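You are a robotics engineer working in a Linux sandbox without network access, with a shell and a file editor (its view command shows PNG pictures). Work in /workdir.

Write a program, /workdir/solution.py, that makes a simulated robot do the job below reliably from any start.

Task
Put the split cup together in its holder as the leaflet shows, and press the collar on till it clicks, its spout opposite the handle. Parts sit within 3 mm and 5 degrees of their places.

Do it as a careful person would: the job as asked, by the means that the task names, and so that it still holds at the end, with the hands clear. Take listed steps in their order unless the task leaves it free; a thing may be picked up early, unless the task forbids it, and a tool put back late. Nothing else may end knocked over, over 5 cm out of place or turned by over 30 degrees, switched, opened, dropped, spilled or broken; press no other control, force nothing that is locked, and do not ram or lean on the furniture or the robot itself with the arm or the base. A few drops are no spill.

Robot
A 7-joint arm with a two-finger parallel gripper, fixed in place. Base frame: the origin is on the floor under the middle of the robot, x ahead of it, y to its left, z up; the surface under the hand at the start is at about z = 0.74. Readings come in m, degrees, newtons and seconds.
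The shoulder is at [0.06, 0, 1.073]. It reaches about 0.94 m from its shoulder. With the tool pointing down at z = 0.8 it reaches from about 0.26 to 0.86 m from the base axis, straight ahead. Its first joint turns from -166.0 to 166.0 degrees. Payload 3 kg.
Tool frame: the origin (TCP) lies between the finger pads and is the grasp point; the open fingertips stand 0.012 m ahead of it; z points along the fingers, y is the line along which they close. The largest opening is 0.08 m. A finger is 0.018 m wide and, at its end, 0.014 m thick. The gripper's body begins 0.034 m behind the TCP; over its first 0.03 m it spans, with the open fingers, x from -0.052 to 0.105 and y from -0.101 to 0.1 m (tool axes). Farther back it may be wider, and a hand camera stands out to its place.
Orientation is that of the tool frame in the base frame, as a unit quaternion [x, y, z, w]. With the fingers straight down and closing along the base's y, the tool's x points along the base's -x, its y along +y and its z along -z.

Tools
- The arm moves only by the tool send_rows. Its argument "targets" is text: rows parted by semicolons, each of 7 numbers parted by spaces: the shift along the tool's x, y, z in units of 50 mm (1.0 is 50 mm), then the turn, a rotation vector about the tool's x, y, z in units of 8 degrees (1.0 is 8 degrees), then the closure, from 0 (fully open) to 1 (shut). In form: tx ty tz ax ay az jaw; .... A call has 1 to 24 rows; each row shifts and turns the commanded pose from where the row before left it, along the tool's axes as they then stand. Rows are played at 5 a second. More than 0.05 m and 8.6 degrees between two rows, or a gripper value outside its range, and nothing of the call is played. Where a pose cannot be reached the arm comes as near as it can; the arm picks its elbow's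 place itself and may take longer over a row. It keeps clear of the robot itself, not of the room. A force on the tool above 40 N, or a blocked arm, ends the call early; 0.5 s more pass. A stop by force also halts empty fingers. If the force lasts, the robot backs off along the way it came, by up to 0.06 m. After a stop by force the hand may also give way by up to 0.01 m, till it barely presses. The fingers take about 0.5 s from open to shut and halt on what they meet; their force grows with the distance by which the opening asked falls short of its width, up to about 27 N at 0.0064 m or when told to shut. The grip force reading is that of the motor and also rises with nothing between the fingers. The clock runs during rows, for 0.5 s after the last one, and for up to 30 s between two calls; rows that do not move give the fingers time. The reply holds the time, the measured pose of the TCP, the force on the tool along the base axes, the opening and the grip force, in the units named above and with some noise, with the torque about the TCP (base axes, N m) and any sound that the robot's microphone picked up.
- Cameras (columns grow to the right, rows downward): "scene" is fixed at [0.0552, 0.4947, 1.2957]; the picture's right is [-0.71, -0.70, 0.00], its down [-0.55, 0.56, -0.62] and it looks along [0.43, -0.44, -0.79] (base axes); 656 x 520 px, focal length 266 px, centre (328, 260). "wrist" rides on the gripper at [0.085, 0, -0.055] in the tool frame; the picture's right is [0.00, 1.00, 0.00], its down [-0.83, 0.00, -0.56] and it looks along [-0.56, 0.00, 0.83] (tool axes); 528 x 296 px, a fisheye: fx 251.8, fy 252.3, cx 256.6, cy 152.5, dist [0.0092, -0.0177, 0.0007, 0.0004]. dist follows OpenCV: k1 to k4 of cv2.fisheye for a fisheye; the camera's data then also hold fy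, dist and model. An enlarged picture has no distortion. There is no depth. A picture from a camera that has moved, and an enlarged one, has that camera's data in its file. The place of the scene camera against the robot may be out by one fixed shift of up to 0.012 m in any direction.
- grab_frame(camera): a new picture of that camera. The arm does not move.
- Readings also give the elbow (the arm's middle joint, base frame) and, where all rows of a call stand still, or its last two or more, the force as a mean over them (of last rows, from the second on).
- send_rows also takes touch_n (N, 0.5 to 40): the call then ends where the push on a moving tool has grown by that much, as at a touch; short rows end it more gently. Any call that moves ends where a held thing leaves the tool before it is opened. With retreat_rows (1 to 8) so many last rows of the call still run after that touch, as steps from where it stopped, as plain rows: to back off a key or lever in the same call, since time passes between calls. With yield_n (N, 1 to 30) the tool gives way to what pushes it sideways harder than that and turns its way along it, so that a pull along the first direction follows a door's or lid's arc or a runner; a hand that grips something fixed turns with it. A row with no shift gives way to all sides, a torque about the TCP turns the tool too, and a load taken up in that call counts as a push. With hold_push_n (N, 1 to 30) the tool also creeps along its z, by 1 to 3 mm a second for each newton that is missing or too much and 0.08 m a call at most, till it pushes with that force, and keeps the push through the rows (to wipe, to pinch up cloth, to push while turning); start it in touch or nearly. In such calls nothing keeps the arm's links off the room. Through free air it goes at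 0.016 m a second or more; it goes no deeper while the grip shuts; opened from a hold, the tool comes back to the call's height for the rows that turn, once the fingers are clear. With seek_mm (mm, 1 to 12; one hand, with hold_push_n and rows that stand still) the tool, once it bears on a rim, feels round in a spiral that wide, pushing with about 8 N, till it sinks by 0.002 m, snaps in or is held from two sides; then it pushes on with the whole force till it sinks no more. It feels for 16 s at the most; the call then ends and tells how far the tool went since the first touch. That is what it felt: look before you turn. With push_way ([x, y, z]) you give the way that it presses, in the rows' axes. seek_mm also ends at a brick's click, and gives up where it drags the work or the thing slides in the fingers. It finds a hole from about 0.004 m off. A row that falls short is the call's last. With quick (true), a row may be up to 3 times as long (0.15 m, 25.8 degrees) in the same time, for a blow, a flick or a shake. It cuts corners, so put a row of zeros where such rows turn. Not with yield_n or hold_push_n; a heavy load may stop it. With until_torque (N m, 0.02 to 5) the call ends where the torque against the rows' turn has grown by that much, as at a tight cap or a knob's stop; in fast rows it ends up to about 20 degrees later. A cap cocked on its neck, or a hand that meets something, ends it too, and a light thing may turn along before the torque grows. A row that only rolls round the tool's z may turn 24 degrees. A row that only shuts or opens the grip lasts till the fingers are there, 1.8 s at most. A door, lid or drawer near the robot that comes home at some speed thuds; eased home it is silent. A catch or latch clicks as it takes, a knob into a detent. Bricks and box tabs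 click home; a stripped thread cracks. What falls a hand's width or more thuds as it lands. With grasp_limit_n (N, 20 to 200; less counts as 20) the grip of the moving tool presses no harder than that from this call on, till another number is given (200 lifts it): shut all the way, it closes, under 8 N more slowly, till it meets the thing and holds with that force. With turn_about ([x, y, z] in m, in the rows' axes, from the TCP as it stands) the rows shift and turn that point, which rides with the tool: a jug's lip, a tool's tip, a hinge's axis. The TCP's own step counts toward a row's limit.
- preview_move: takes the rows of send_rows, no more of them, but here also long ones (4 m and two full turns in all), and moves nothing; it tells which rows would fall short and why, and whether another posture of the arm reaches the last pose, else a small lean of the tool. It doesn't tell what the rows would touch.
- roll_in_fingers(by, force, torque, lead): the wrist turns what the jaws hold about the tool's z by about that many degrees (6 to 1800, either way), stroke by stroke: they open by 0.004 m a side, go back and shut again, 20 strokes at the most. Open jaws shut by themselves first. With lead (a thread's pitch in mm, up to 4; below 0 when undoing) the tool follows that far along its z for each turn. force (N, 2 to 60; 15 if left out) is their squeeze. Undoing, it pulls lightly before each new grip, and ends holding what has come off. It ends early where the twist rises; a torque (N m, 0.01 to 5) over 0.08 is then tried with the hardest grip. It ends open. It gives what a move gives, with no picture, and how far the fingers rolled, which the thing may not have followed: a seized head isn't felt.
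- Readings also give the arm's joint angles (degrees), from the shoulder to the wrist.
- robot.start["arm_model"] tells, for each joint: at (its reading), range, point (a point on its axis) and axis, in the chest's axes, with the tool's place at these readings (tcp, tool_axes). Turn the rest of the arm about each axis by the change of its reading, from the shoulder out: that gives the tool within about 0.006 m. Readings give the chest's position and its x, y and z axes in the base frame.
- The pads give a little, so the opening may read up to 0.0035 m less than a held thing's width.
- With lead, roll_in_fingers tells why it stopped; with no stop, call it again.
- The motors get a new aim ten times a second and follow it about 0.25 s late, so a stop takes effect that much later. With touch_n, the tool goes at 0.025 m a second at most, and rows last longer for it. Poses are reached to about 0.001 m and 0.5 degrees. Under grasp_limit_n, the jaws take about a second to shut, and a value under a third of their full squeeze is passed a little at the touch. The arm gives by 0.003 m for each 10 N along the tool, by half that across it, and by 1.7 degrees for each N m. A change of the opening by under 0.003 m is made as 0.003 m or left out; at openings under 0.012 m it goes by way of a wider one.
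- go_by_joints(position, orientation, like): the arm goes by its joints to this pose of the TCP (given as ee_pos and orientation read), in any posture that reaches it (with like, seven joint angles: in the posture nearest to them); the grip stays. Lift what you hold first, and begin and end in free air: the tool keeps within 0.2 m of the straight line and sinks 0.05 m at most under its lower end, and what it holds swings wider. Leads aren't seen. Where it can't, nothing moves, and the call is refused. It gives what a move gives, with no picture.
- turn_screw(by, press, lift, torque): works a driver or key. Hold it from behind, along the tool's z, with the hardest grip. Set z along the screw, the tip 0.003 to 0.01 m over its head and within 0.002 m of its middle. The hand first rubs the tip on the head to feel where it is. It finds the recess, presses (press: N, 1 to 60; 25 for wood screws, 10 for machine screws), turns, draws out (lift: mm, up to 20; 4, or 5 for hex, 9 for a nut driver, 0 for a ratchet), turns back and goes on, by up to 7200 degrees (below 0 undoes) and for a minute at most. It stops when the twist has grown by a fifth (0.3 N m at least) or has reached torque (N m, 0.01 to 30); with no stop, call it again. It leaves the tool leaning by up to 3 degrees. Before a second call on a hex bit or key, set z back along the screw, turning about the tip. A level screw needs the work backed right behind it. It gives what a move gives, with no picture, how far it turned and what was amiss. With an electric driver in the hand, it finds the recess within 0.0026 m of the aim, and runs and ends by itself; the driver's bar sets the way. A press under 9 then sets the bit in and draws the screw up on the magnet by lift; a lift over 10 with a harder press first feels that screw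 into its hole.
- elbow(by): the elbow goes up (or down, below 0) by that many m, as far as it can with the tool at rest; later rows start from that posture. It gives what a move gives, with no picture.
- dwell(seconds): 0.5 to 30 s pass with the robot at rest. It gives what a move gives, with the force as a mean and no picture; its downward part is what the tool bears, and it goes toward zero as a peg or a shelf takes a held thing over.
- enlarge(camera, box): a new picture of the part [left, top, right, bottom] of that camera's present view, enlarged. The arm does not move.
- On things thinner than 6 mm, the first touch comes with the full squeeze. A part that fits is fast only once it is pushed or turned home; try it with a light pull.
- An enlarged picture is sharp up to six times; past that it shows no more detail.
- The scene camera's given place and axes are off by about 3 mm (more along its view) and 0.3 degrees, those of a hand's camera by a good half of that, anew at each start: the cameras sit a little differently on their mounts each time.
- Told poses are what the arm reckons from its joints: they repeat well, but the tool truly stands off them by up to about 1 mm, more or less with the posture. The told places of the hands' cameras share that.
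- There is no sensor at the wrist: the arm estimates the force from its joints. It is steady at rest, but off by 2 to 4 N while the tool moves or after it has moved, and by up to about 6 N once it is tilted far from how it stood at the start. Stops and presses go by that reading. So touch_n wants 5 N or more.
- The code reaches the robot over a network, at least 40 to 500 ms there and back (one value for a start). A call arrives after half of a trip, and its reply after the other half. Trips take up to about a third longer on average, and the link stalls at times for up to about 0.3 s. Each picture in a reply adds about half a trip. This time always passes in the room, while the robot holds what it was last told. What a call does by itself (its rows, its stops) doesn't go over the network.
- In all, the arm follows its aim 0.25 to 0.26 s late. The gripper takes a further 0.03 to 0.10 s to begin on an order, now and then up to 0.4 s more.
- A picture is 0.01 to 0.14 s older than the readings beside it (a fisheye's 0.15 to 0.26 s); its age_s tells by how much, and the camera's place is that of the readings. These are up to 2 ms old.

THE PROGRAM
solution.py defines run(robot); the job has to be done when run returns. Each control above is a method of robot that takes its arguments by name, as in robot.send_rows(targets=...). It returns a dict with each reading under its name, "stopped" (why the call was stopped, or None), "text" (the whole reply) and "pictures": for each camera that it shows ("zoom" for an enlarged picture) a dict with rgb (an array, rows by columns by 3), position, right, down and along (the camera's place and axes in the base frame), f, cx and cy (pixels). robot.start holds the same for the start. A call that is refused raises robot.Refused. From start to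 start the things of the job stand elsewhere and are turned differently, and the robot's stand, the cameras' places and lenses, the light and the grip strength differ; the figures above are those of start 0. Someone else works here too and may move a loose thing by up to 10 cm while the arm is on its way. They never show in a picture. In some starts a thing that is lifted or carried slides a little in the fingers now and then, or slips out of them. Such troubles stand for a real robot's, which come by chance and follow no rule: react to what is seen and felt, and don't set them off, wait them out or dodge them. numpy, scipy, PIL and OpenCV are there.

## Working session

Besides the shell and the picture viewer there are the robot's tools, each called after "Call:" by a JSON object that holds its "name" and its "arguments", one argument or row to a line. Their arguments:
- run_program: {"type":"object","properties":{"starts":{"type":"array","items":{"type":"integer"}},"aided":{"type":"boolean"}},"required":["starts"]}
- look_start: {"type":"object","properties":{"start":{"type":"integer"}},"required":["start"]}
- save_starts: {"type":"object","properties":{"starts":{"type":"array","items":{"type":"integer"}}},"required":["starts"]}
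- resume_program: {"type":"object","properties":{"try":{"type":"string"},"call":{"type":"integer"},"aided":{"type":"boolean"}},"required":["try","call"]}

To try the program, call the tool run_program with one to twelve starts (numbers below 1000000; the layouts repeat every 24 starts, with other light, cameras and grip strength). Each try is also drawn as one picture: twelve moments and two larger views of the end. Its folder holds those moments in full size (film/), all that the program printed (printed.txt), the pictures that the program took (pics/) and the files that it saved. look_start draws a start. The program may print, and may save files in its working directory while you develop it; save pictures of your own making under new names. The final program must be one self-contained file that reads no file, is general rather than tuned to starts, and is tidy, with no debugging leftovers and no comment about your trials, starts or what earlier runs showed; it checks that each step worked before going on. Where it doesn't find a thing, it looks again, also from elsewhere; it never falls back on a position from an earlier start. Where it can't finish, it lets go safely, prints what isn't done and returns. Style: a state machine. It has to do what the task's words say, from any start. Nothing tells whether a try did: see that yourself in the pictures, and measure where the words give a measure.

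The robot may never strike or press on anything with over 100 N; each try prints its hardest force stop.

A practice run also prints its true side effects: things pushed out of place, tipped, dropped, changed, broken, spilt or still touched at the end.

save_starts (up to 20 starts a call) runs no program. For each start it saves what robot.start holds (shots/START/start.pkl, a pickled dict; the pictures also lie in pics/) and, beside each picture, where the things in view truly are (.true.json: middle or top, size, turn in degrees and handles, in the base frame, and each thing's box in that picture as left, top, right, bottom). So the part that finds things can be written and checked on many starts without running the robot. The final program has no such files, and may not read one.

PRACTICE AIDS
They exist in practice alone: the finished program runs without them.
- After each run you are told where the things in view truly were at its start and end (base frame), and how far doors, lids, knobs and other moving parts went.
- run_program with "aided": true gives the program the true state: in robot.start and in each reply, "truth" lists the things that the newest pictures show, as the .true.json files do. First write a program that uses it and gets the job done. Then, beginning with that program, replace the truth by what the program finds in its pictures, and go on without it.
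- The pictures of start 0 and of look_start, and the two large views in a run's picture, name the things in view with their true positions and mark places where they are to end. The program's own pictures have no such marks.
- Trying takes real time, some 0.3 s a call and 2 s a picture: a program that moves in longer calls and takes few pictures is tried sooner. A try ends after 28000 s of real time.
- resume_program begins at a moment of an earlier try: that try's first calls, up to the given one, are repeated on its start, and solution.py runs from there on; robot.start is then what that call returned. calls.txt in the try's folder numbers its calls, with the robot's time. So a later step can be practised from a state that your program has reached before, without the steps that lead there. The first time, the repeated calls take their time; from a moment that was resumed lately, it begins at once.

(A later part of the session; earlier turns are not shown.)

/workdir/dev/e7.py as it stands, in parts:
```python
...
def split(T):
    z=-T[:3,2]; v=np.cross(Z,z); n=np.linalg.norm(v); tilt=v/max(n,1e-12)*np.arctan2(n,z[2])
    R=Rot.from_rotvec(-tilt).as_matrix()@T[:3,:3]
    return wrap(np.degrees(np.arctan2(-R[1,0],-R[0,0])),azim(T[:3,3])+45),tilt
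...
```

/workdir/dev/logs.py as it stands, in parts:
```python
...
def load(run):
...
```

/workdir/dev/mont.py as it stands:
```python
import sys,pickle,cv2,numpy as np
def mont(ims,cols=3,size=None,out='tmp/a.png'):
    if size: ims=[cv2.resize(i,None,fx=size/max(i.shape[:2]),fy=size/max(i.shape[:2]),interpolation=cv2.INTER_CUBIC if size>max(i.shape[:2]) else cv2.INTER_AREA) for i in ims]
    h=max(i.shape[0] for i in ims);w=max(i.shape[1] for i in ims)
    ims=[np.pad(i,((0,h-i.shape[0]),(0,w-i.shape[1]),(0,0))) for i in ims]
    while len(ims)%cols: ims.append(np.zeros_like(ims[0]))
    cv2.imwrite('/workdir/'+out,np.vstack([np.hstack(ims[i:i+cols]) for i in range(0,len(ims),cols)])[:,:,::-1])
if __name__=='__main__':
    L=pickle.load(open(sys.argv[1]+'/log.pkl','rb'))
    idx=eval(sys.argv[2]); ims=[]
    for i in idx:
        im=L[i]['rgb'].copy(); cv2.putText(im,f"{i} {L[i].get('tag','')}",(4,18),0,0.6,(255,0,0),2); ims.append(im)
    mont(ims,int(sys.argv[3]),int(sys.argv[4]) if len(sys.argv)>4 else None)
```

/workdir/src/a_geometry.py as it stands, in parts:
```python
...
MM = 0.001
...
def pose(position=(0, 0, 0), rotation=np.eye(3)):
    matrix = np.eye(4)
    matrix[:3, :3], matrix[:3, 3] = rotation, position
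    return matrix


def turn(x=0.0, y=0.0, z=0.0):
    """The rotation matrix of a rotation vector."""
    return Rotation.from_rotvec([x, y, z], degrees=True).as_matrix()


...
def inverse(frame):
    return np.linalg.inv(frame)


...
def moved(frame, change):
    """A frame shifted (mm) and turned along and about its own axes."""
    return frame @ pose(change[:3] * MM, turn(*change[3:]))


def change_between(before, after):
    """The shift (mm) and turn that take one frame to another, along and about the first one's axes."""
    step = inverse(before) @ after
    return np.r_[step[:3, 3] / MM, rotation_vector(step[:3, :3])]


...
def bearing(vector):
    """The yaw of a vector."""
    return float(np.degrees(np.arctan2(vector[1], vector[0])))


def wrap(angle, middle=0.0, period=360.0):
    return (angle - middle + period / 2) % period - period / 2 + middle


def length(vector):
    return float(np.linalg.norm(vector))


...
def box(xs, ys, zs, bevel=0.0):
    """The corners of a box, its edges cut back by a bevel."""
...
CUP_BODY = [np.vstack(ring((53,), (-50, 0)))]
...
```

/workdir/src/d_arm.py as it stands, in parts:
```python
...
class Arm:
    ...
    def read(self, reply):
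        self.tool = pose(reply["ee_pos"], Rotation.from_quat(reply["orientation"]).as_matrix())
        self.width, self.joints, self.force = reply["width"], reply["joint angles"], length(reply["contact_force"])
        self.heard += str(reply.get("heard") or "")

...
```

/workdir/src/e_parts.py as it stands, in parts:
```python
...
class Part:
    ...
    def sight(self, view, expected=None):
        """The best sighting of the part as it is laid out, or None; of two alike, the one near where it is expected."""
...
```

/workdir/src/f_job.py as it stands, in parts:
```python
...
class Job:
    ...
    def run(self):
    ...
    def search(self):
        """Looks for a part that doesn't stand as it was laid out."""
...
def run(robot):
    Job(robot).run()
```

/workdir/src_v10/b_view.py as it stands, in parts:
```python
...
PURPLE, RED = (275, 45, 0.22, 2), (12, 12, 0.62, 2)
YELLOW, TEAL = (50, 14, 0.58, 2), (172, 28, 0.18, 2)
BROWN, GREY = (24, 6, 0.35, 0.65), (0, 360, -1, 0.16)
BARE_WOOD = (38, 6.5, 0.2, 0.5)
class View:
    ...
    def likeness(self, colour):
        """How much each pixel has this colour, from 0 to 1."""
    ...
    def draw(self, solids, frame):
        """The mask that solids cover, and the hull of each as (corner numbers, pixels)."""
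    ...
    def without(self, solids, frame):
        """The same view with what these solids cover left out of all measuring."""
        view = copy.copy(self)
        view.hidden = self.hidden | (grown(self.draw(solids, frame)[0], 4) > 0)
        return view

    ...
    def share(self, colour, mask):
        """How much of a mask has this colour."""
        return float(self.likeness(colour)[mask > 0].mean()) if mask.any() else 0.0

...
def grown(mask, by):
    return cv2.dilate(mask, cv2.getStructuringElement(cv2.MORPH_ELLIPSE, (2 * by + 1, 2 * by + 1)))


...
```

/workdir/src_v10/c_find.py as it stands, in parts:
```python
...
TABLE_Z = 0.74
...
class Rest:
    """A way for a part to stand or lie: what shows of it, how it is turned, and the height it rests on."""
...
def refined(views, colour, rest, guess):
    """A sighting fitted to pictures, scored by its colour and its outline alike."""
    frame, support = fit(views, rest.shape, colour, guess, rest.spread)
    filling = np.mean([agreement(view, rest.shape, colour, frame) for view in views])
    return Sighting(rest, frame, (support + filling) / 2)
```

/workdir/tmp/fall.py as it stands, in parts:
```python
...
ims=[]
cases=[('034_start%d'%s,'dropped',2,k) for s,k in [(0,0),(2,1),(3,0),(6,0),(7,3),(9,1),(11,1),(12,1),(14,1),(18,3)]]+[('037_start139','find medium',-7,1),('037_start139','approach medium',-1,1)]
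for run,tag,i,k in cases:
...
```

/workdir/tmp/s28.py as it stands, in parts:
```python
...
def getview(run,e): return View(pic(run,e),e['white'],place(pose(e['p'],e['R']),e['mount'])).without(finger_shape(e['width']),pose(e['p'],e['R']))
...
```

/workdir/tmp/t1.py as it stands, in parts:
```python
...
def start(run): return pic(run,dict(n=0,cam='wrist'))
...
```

View /workdir/tmp/sheet.png

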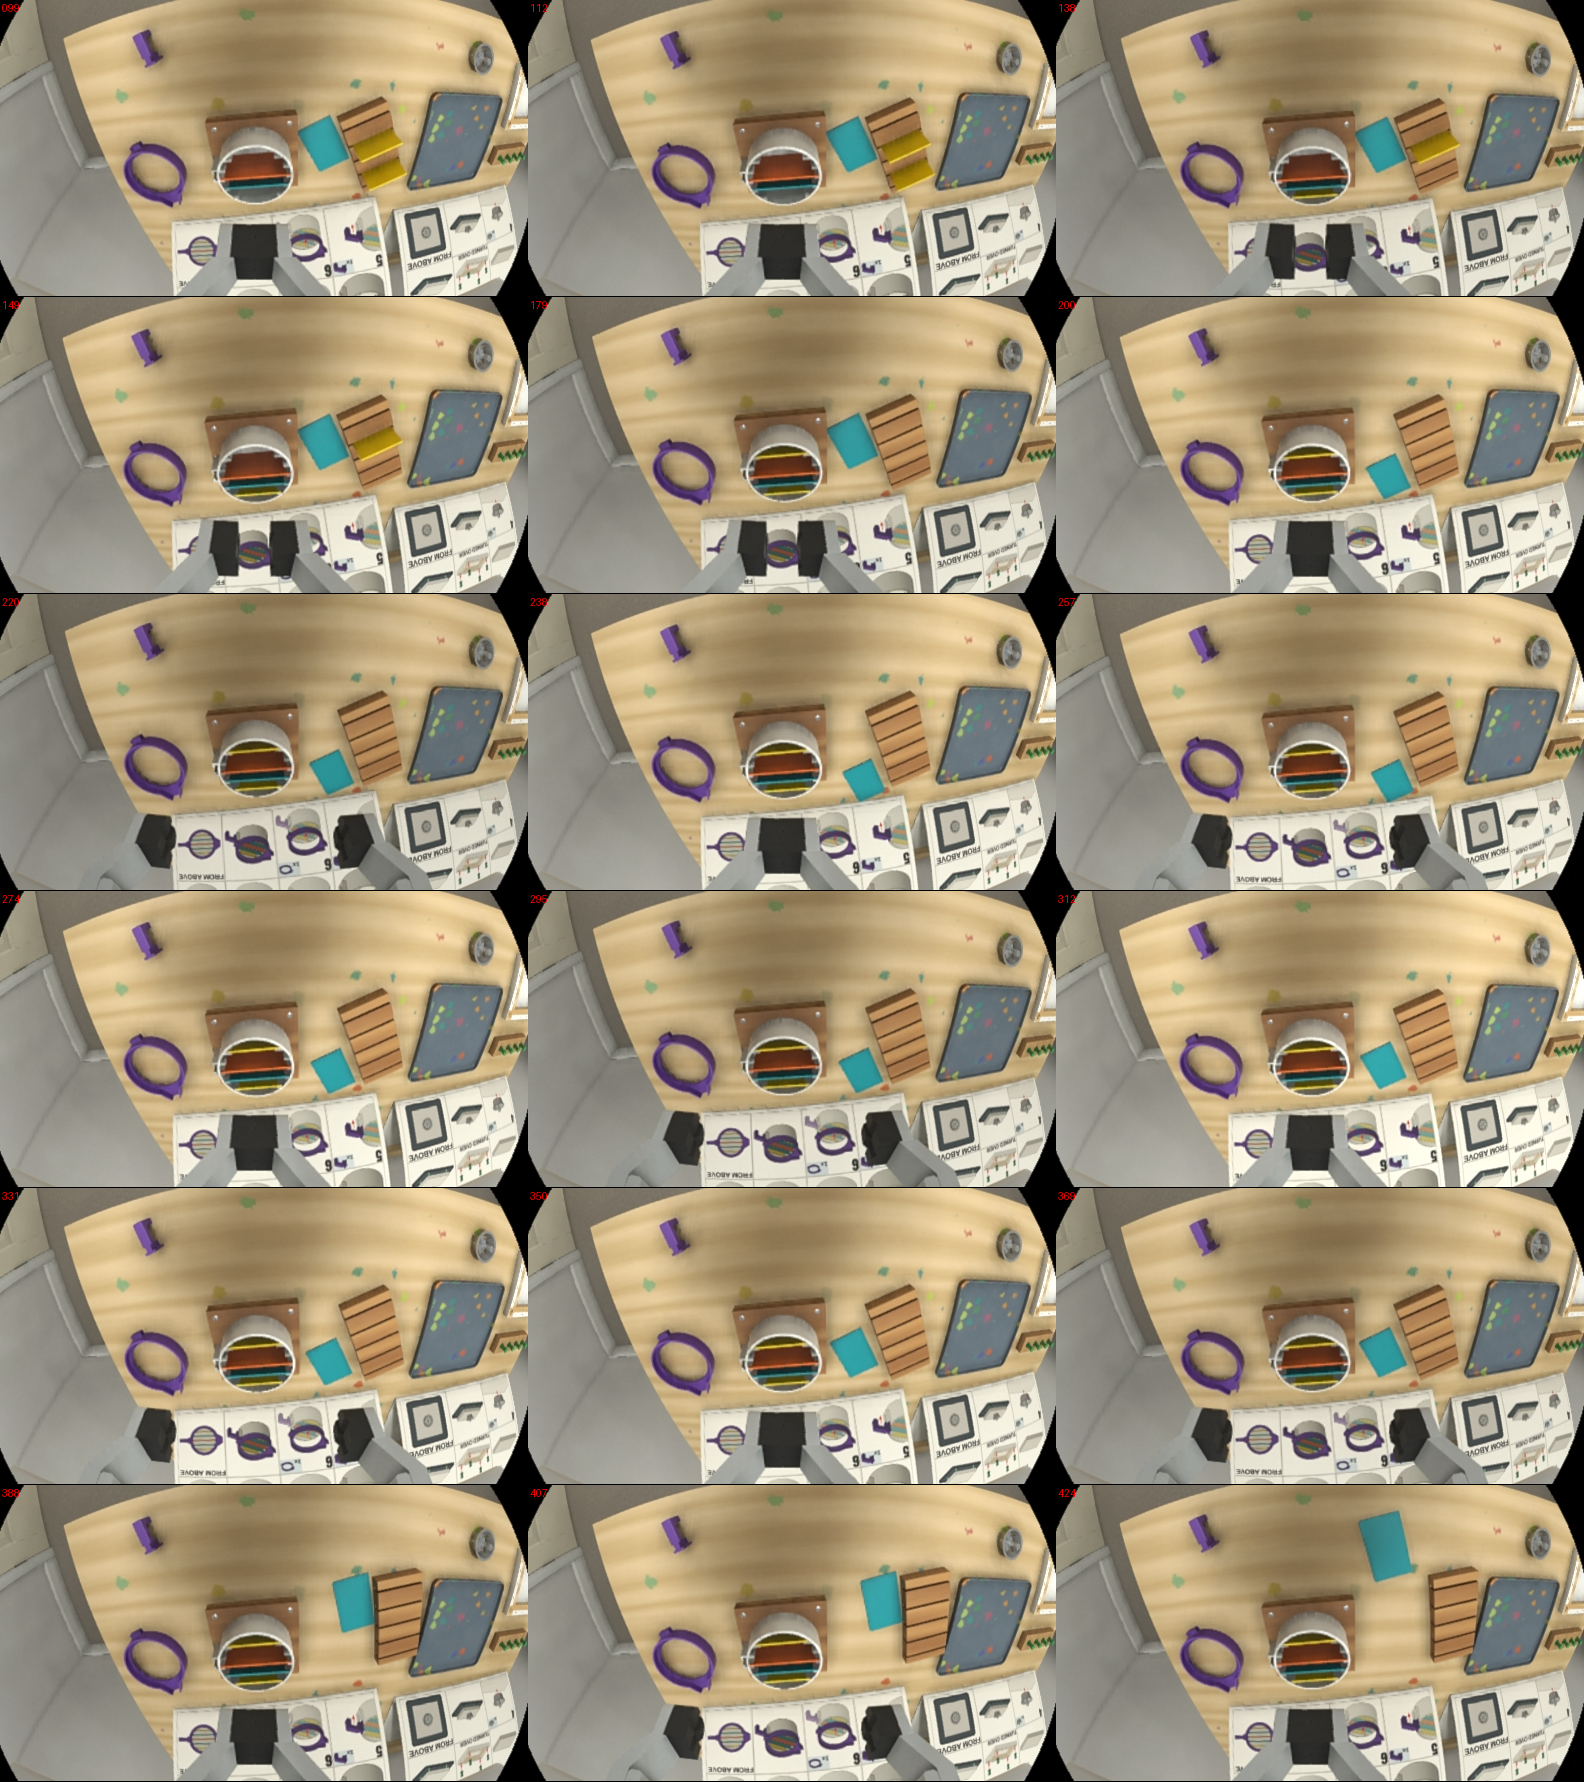

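```bash
cd /workdir; ls shots | wc -l; python3 - <<'E'
import json,glob,re
B={}
for f in sorted(glob.glob('shots/*/pics/*.true.json')):
    s=int(f.split('/')[1]); d=json.load(open(f))
    things=d if isinstance(d,list) else d.get('things',d)
    for t in things:
        if 'slotted block' in str(t.get('name')): B.setdefault(s%24,t)
print(len(B)); print(B[min(B)])
for k in sorted(B): print(k,{x:B[k][x] for x in B[k] if x not in('name','box')})
E
cat tmp/s30.py | head -20; cat dev/logs.py
```

```text
105
19
{'name': 'slotted block', 'centre': [0.33, 0.479, 0.751], 'size': [0.08, 0.16, 0.022], 'yaw': -53.0, 'tilt': 0, 'foot_top_z': [0.74, 0.762], 'box': [201, 319, 283, 369]}
0 {'centre': [0.33, 0.479, 0.751], 'size': [0.08, 0.16, 0.022], 'yaw': -53.0, 'tilt': 0, 'foot_top_z': [0.74, 0.762]}
1 {'centre': [0.013, 0.742, 0.751], 'size': [0.08, 0.16, 0.022], 'yaw': -9.0, 'tilt': 0, 'foot_top_z': [0.74, 0.762]}
2 {'centre': [0.511, 0.552, 0.751], 'size': [0.08, 0.16, 0.022], 'yaw': -17.0, 'tilt': 0, 'foot_top_z': [0.74, 0.762]}
4 {'centre': [0.025, 0.726, 0.751], 'size': [0.08, 0.16, 0.022], 'yaw': 1.0, 'tilt': 0, 'foot_top_z': [0.74, 0.762]}
5 {'centre': [0.003, 0.492, 0.751], 'size': [0.08, 0.16, 0.022], 'yaw': 0.0, 'tilt': 0, 'foot_top_z': [0.74, 0.762]}
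8 {'centre': [-0.012, 0.771, 0.751], 'size': [0.08, 0.16, 0.022], 'yaw': -4.0, 'tilt': 0, 'foot_top_z': [0.74, 0.762]}
9 {'centre': [0.517, 0.553, 0.751], 'size': [0.08, 0.16, 0.022], 'yaw': -80.0, 'tilt': 0, 'foot_top_z': [0.74, 0.762]}
10 {'centre': [0.093, 0.645, 0.751], 'size': [0.08, 0.16, 0.022], 'yaw': 3.0, 'tilt': 0, 'foot_top_z': [0.74, 0.762]}
11 {'centre': [0.34, 0.494, 0.751], 'size': [0.08, 0.16, 0.022], 'yaw': -10.0, 'tilt': 0, 'foot_top_z': [0.74, 0.762]}
12 {'centre': [0.119, 0.618, 0.751], 'size': [0.08, 0.16, 0.022], 'yaw': 2.0, 'tilt': 0, 'foot_top_z': [0.74, 0.762]}
13 {'centre': [0.027, 0.681, 0.751], 'size': [0.08, 0.16, 0.022], 'yaw': -35.0, 'tilt': 0, 'foot_top_z': [0.74, 0.762]}
14 {'centre': [0.395, 0.481, 0.751], 'size': [0.08, 0.16, 0.022], 'yaw': -35.0, 'tilt': 0, 'foot_top_z': [0.74, 0.762]}
17 {'centre': [0.352, 0.501, 0.751], 'size': [0.08, 0.16, 0.022], 'yaw': -46.0, 'tilt': 0, 'foot_top_z': [0.74, 0.762]}
18 {'centre': [0.42, 0.479, 0.751], 'size': [0.08, 0.16, 0.022], 'yaw': -15.0, 'tilt': 0, 'foot_top_z': [0.74, 0.762]}
19 {'centre': [0.417, 0.528, 0.751], 'size': [0.08, 0.16, 0.022], 'yaw': -34.0, 'tilt': 0, 'foot_top_z': [0.74, 0.762]}
20 {'centre': [-0.003, 0.677, 0.751], 'size': [0.08, 0.16, 0.022], 'yaw': 6.0, 'tilt': 0, 'foot_top_z': [0.74, 0.762]}
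21 {'centre': [0.381, 0.556, 0.751], 'size': [0.08, 0.16, 0.022], 'yaw': -43.0, 'tilt': 0, 'foot_top_z': [0.74, 0.762]}
22 {'centre': [0.371, 0.417, 0.751], 'size': [0.08, 0.16, 0.022], 'yaw': -21.0, 'tilt': 0, 'foot_top_z': [0.74, 0.762]}
23 {'centre': [0.034, 0.681, 0.751], 'size': [0.08, 0.16, 0.022], 'yaw': 29.0, 'tilt': 0, 'foot_top_z': [0.74, 0.762]}
exec(open('/workdir/tmp/s28.py').read().split("def build")[0])
TRUE={13:(.163,.996,5),14:(.703,.573,-50),15:(.828,.571,-43),16:(1.085,-.062,-93),17:(.717,.67,-46),18:(.807,.531,-39),19:(.71,.588,-38),20:(.172,.963,14),21:(.675,.604,-53),22:(.744,.549,-31),23:(.184,.934,-5),0:(.648,.547,-39),1:(.215,1.03,15),2:(.852,.645,-62),3:(.713,.598,-41),4:(.19,.961,8),5:(.158,.872,-9),6:(.867,.635,-45),7:(.713,.512,-54),8:(.13,1.007,1),9:(.83,.575,-35),10:(.226,.955,12),11:(.75,.63,-55),12:(.225,.908,13)}
def feet(view,cup):
    ahead=heading(azimuth(cup)); side=np.cross(UP,ahead)
    table=cup*(1,1,0)+TABLE_Z*UP+np.arange(-0.28,0.285,0.01)[:,None,None]*side+np.arange(0.06,0.33,0.003)[:,None]*ahead
    view=view.without(CUP_BODY,pose(cup))
    px=view.project(table); wood=sample(view.likeness(BARE_WOOD),px)*view.shows(px); v=sample(view.hsv[...,2],px)
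    paper=sample(view.likeness(GREY),px)*view.shows(px)*(v>0.8*np.median(v[wood>.5]))
    edge=np.minimum(cv2.blur(np.float32(wood),(4,1))[:,:-6],cv2.blur(np.float32(paper),(4,1))[:,6:])
    return np.array([row[3+np.argmax(e)] for row,e in zip(table,edge) if e.max()>.6]).reshape(-1,3)
def one(run):
    k=int(re.search(r'start(\d+)',run).group(1))
    with contextlib.redirect_stdout(io.StringIO()) as b: L=load(run)
    if b.getvalue(): return
    S=[e for e in L if e['tag'].startswith('survey')]; G=[e for e in L if e['tag'].startswith('inspect')]
    if not S or not G: return
    v=getview(run,S[-1]); cup=G[0]['cup'][:3,3]; f=feet(v,cup); x,y,a=TRUE[k%24]
    loc=place(inverse(pose((x,y,0),turn(z=a))),f); loc[:,1]+=.093
    im=pic(run,S[-1])['rgb']
    for p in v.project(f): cv2.circle(im,tuple(int(q) for q in p),2,(255,0,0),-1)
import sys,pickle,json,glob,cv2,numpy as np
sys.path.insert(0,'/workdir/dev')
from mont import mont
def pic(run,e):
    f=f"{run}/pics/{e['n']:03d}_{e['cam']}"
    c=json.load(open(f+'.json'))
    for k in ('position','right','down','along','dist'):
        if k in c: c[k]=np.array(c[k])
    c['rgb']=cv2.imread(f+'.png')[:,:,::-1].copy()
    return c
def load(run):
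    L=pickle.load(open(run+'/log.pkl','rb'))
    files=sorted(glob.glob(run+'/pics/*.png'),key=lambda f:int(f.split('/')[-1].split('_')[0]))
    files=[f for f in files if not f.split('/')[-1].startswith('000')]
    if len(files)==len(L)+1: files=files[1:]
    if len(files)==len(L):
        for e,f in zip(L,files): e['n']=int(f.split('/')[-1].split('_')[0])
    else: print('count mismatch',run,len(files),len(L))
    return L
if __name__=='__main__':
    ims=[]
    for spec in sys.argv[3:]:
        run,tags=spec.split(':'); L=load(run)
        for tag in tags.split(','):
            k=0
            if '#' in tag: tag,k=tag.split('#'); k=int(k)
            e=[e for e in L if e['tag'].startswith(tag)][k]
            im=pic(run,e)['rgb']; cv2.putText(im,f"{run[-7:]} {e['tag']}",(4,18),0,0.6,(255,0,0),2); ims.append(im)
    mont(ims,int(sys.argv[1]),int(sys.argv[2]))
```

```bash
cd /workdir; cat tmp/s28.py | head -20; cat > tmp/s41.py <<'E'
exec(open('/workdir/tmp/s28.py').read().split("def build")[0])
BL={0:(.33,.479,-53),1:(.013,.742,-9),2:(.511,.552,-17),3:(.428,.556,-22),4:(.025,.726,1),5:(.003,.492,0),8:(-.012,.771,-4),9:(.517,.553,-80),10:(.093,.645,3),11:(.34,.494,-10),12:(.119,.618,2),13:(.027,.681,-35),14:(.395,.481,-35),15:(.528,.564,-8),16:(.765,.132,-96),17:(.352,.501,-46),18:(.42,.479,-15),19:(.417,.528,-34),20:(-.003,.677,6),21:(.381,.556,-43),22:(.371,.417,-21),23:(.034,.681,29)}
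def true_block(run):
    k=int(re.search(r'start(\d+)',run).group(1))%24
    return pose((*BL[k][:2],TABLE_Z),turn(z=BL[k][2])) if k in BL else None
def one(run):
    B=true_block(run)
    if B is None: return
    with contextlib.redirect_stdout(io.StringIO()) as b: L=load(run)
    if b.getvalue(): return
    E=[e for e in L if e['tag'].startswith('find handle')]
    if not E: return
    e=E[0]; v=getview(run,e); top=v.draw([box((-36,36),(-76,76),(22,))],B)[0]>0; m=v.draw([box((-40,40),(-80,80),(0,22))],B)[0]
    band=(grown(m,14)>grown(m,4))
    f=lambda mask:np.r_[np.percentile(v.hsv[...,0][mask],[25,50,75]),np.median(v.hsv[...,1][mask]),np.median(v.hsv[...,2][mask])]
    return run[5:],np.r_[f(top),f(band),v.share(BROWN,top),v.share(BARE_WOOD,top),v.share(BROWN,band),v.share(BARE_WOOD,band)]
if __name__=='__main__':
    runs=[r for r in sorted(glob.glob('runs/*_start*')) if int(r[5:8])>=40 and os.path.exists(r+'/log.pkl')]
    with Pool() as p: R=[r for r in p.map(one,runs,4) if r]
    a=np.array([r[1] for r in R]); np.set_printoptions(suppress=True,linewidth=200); print(len(R)); print(np.round(np.percentile(a,[0,2,10,50,90,98,100],axis=0),2))
E
sed -i '1i import os' tmp/s41.py; python3 tmp/s41.py
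```

```text
import sys,json,cv2,glob,io,contextlib,re,pickle,numpy as np
sys.path[:0]=['/workdir','/workdir/dev']
exec(''.join(open(f).read() for f in sorted(glob.glob('/workdir/src/*.py'))))
from logs import load,pic
from mont import mont
from multiprocessing import Pool
cv2.setNumThreads(1)
CASES=[('079_start28',110,2),('079_start31',38,0),('082_start62',40,0),('082_start70',39,0),('100_start461',38,0),('076_start26',110,3),('079_start25',108,3),('079_start26',128,3),('079_start37',124,3),('082_start37',134,3),('082_start49',110,3),('082_start65',110,3),('098_start438',113,3)]
def getview(run,e): return View(pic(run,e),e['white'],place(pose(e['p'],e['R']),e['mount'])).without(finger_shape(e['width']),pose(e['p'],e['R']))
def build(c):
    run,n,k=c; run='runs/'+run; L=load(run)
    S=[i for i,e in enumerate(L) if e['tag'].startswith('search')]; i=S[0]
    T=L[i:i+4]; j=Job.__new__(Job); P=parts_in_order(); j.todo,j.done=P[k:],P[:k]; j.cup=T[0]['cup']; j.turn_to_next()
    over=getview(run,T[0]); spot=j.stray_spots(over)[0]; mid=j.cup[:3,3]
    views=[getview(run,e) for e in T[1:]]; views=[v.without(CUP_BODY,j.cup) if (spot-mid)[:2]@(v.origin-mid)[:2]<0 else v for v in views]
    j.sighting=j.part.sight_anyhow(views,spot); lp=j.loose_parts(over)
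    return dict(run=run,T=T,k=k,cup=j.cup,pose=j.sighting.pose,score=j.sighting.score,loose=lp,spot=spot)
if __name__=='__main__':
    with Pool() as p: R=p.map(build,CASES,1)
    pickle.dump(R,open('tmp/hemmed.pkl','wb'))
208
[[25.65 26.83 28.15  0.31  0.44 30.43 36.06 36.86  0.26  0.51  0.    0.    0.    0.35]
 [26.19 27.27 28.46  0.35  0.49 34.82 36.21 37.09  0.28  0.55  0.34  0.01  0.    0.77]
 [26.62 27.79 29.01  0.46  0.53 35.55 36.69 37.31  0.29  0.61  0.62  0.03  0.    0.88]
 [27.54 28.77 30.13  0.48  0.59 36.62 37.27 37.84  0.3   0.68  0.71  0.09  0.    0.96]
 [27.98 29.23 30.59  0.49  0.67 37.27 37.83 38.52  0.31  0.75  0.83  0.13  0.01  1.  ]
 [28.96 34.9  37.21  0.5   0.74 37.69 38.23 38.81  0.32  0.84  0.89  0.57  0.13  1.  ]
 [37.31 37.91 38.52  0.51  0.91 42.03 48.28 55.79  0.33  0.96  0.94  1.    0.21  1.  ]]
```

```bash
cd /workdir; sed -n 175,188p runs/110_start481/calls.txt; grep -l 'force on the tool passed' runs/0[4-9]*/out.txt runs/1*/out.txt | while read f; do echo $f $(awk '/^[a-z_]+ .*#[0-9]+ t/{s=$1" "$2} /force on the tool passed/{print s, $4,$5}' $f); done; cat > tmp/s42.py <<'E'
exec(open('/workdir/tmp/s41.py').read().split("def one")[0])
BLOCK_WOOD=(28.5,4.5,0.38,0.65)
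HOLDER=[box((-68,68),(-68,68),(-68,-50))]
class Block(Part):
    colour, least_area = BLOCK_WOOD, 4e-4
    shape=[box((-40,40),(-80,80),(0,22))]
    rest = Rest(shape, np.eye(3), TABLE_Z, range(0,180,5),(8,8,.1,.1,.1,8))
def one(run):
    B=true_block(run)
    if B is None: return []
    with contextlib.redirect_stdout(io.StringIO()) as b: L=load(run)
    if b.getvalue(): return []
    out=[]
    for tag in ('find long','find medium','find short','find handle'):
        E=[e for e in L if e['tag'].startswith(tag) and e['cam']=='wrist']
        if not E: continue
        e=E[0]; v=getview(run,e).without(CUP_BODY+HOLDER,e['cup'])
        v.hidden=v.hidden|(grown(np.uint8(np.max([v.likeness(c) for c in (RED,TEAL,YELLOW,PURPLE)],0)>.5),2)>0)
        s=Block().sight(v)
        if s is None: out.append((run[5:],tag,999,999,0)); continue
        d=change_between(B,s.pose); out.append((run[5:],tag,length(d[:2]),abs(wrap(bearing((inverse(B)@s.pose)[:3,0]),0,180)),s.score))
    return out
if __name__=='__main__':
    runs=[r for r in sorted(glob.glob('runs/*_start*')) if int(r[5:8])>=76 and os.path.exists(r+'/log.pkl')]
    with Pool() as p: R=sum(p.map(one,runs,2),[])
    np.set_printoptions(suppress=True,linewidth=200)
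    for tag in ('find long','find medium','find short','find handle'):
        a=np.array([r[2:] for r in R if r[1]==tag]); print(tag,len(a),np.round(np.percentile(a,[0,10,50,90,98,100],axis=0),2).T.tolist())
    print([(r[0],r[1],*np.round(r[2:],2).tolist()) for r in R if r[2]>10][:30])
E
time OMP_NUM_THREADS=1 python3 tmp/s42.py
```

```text
175 338.5 s send_rows
176 343.8 s send_rows
177 349.3 s send_rows
178 350.6 s send_rows
179 352.1 s send_rows
180 354.3 s send_rows
181 355.9 s send_rows
182 358.2 s send_rows
183 362.1 s send_rows
184 366.4 s send_rows
185 367.5 s send_rows
186 369.6 s send_rows
187 372.2 s send_rows
188 372.6 s enlarge
runs/040_start1/out.txt pinch medium row 1: pinch medium row 1: pinch medium row 1:
runs/042_start10/out.txt pinch long row 1:
runs/042_start12/out.txt pinch medium row 1: grasp medium row 21:
runs/042_start4/out.txt scoop long row 1:
runs/042_start8/out.txt grasp short row 21:
runs/043_start0/out.txt salvage long row 1:
runs/045_start10/out.txt drag long row 16:
runs/050_start154/out.txt drag handle row 10:
runs/054_start20/out.txt scoop long row 2:
runs/055_start0/out.txt salvage long row 11:
runs/057_start3/out.txt drag long row 6:
runs/061_start320/out.txt set_down handle row 1:
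runs/076_start38/out.txt salvage short row 12:
runs/076_start42/out.txt scoop medium row 3:
runs/100_start461/out.txt scoop long row 2:
runs/110_start481/out.txt set_down collar row 1:
find long 113 [[0.47, 0.97, 69.23, 469.45, 512.99, 999.0], [0.01, 0.14, 1.03, 72.12, 89.63, 999.0], [0.0, 0.28, 0.36, 0.88, 0.91, 0.94]]
find medium 117 [[0.1, 0.61, 55.6, 469.93, 510.36, 999.0], [0.01, 0.14, 38.28, 77.17, 89.68, 999.0], [0.0, 0.24, 0.35, 0.9, 0.9, 0.92]]
find short 117 [[0.31, 0.6, 1.62, 28.01, 38.06, 56.61], [0.0, 0.08, 0.31, 0.73, 1.04, 89.83], [0.47, 0.52, 0.91, 0.94, 0.94, 0.95]]
find handle 115 [[0.32, 0.55, 1.66, 5.4, 26.25, 95.4], [0.02, 0.11, 0.43, 1.45, 8.62, 19.4], [0.82, 0.88, 0.92, 0.94, 0.95, 0.96]]
[('076_start24', 'find long', 18.63, 1.03, 0.5), ('076_start26', 'find long', 453.7, 54.68, 0.32), ('076_start26', 'find medium', 453.2, 54.42, 0.33), ('076_start27', 'find long', 434.16, 51.01, 0.3), ('076_start27', 'find medium', 39.64, 7.14, 0.21), ('076_start34', 'find long', 82.54, 0.84, 0.5), ('076_start35', 'find long', 490.38, 38.52, 0.28), ('076_start35', 'find medium', 489.21, 38.9, 0.29), ('076_start35', 'find short', 27.76, 0.22, 0.5), ('076_start38', 'find long', 470.42, 63.71, 0.27), ('076_start38', 'find medium', 464.91, 78.98, 0.26), ('076_start42', 'find long', 445.61, 38.74, 0.3), ('076_start42', 'find medium', 439.34, 52.24, 0.31), ('076_start42', 'find short', 34.16, 0.34, 0.48), ('079_start26', 'find long', 452.42, 59.09, 0.31), ('079_start26', 'find medium', 450.58, 60.41, 0.31), ('079_start26', 'find handle', 28.06, 9.88, 0.92), ('079_start28', 'find long', 69.23, 0.17, 0.2), ('079_start28', 'find medium', 449.42, 81.94, 0.34), ('079_start34', 'find long', 73.38, 0.65, 0.46), ('079_start35', 'find long', 493.57, 39.0, 0.29), ('079_start35',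 'find medium', 492.84, 38.58, 0.29), ('079_start35', 'find short', 28.51, 0.0, 0.48), ('079_start37', 'find handle', 95.4, 19.4, 0.92), ('079_start38', 'find long', 469.16, 63.72, 0.27), ('079_start38', 'find medium', 469.63, 63.74, 0.29), ('079_start39', 'find long', 447.82, 46.96, 0.33), ('079_start39', 'find medium', 448.94, 48.1, 0.27), ('082_start37', 'find handle', 21.61, 2.61, 0.91), ('082_start49', 'find long', 25.49, 0.5, 0.59)]
real	1m22.225s
user	2m24.642s
sys	0m1.537s
```

```bash
cd /workdir; cat > tmp/s43.py <<'E'
exec(open('/workdir/tmp/s42.py').read().split("def one(run):\n    B=true_block(run)\n    if B is None: return []")[0])
def one(run):
    B=true_block(run)
    if B is None: return []
    with contextlib.redirect_stdout(io.StringIO()) as b: L=load(run)
    if b.getvalue(): return []
    out=[]; rnd=np.random.default_rng(1)
    for tag,k in (('find long',2),('find medium',0),('find short',-1),('find handle',1),('search',2)):
        E=[e for e in L if e['tag'].startswith(tag) and e['cam']=='wrist']
        if not E: continue
        e=E[0]; v=getview(run,e).without(CUP_BODY+HOLDER,e['cup']); v2=copy.copy(v)
        v2.hidden=v.hidden|(grown(np.uint8(np.max([v.likeness(c) for c in (RED,TEAL,YELLOW)],0)>.5),2)>0)
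        slot=moved(B,np.r_[rnd.normal(0,1.5),32*k+rnd.normal(0,1),0,0,0,rnd.normal(0,1)])
        G=[slot@pose((0,32*j*MM,0)) for j in range(-2,3)]
        res=[]
        for vv in (v,v2):
            S=sorted((refined([vv],BLOCK_WOOD,Block.rest,g) for g in G),key=lambda s:-s.score)
            res+=[length(change_between(B,S[0].pose)[:2]),S[0].score-S[1].score]
        sc=sorted(((v.share(BARE_WOOD,v.draw(Block.shape,g)[0])-v.share(BLOCK_WOOD,v.draw(Block.shape,g)[0]),i) for i,g in enumerate(G)))
        res+=[length(change_between(B,G[sc[0][1]])[:2]),sc[1][0]-sc[0][0]]
        out.append((run[5:],tag,*res))
    return out
if __name__=='__main__':
    runs=[r for r in sorted(glob.glob('runs/*_start*')) if int(r[5:8])>=76 and os.path.exists(r+'/log.pkl')]
    with Pool() as p: R=sum(p.map(one,runs,2),[])
    np.set_printoptions(suppress=True,linewidth=200)
    for tag in ('find long','find medium','find short','find handle','search'):
        a=np.array([r[2:] for r in R if r[1]==tag]); print(tag,len(a),'bad',(a[:,::2]>10).sum(0),'err50/90',np.round(np.percentile(a[:,::2],[50,90],axis=0),1).T.tolist(),'margin 2/50',np.round(np.percentile(a[:,1::2],[2,50],axis=0),2).T.tolist())
    print([(r[0],r[1],*np.round(r[2:],2).tolist()) for r in R if r[4]>10 and 'handle' not in r[1]][:30])
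E
time OMP_NUM_THREADS=1 python3 tmp/s43.py
```

```text
find long 113 bad [0 0 0] err50/90 [[1.0, 2.1], [1.0, 2.1], [1.2, 1.2]] margin 2/50 [[0.12, 0.21], [0.15, 0.41], [0.08, 0.11]]
find medium 117 bad [0 0 0] err50/90 [[1.1, 2.4], [1.1, 2.4], [2.2, 2.2]] margin 2/50 [[0.17, 0.22], [0.3, 0.47], [0.15, 0.21]]
find short 117 bad [1 1 0] err50/90 [[1.3, 3.1], [1.3, 3.1], [1.2, 1.2]] margin 2/50 [[0.09, 0.21], [0.26, 0.36], [0.13, 0.25]]
find handle 115 bad [5 5 5] err50/90 [[1.7, 4.9], [1.7, 4.9], [0.7, 0.7]] margin 2/50 [[0.07, 0.32], [0.07, 0.33], [0.04, 0.21]]
search 62 bad [0 0 0] err50/90 [[1.2, 2.7], [1.2, 2.7], [1.7, 1.7]] margin 2/50 [[0.22, 0.3], [0.19, 0.37], [0.04, 0.21]]
[('086_start416', 'find short', 11.49, 0.22, 11.43, 0.44, 1.16, 0.05)]
real	0m30.710s
user	0m53.533s
sys	0m1.436s
```

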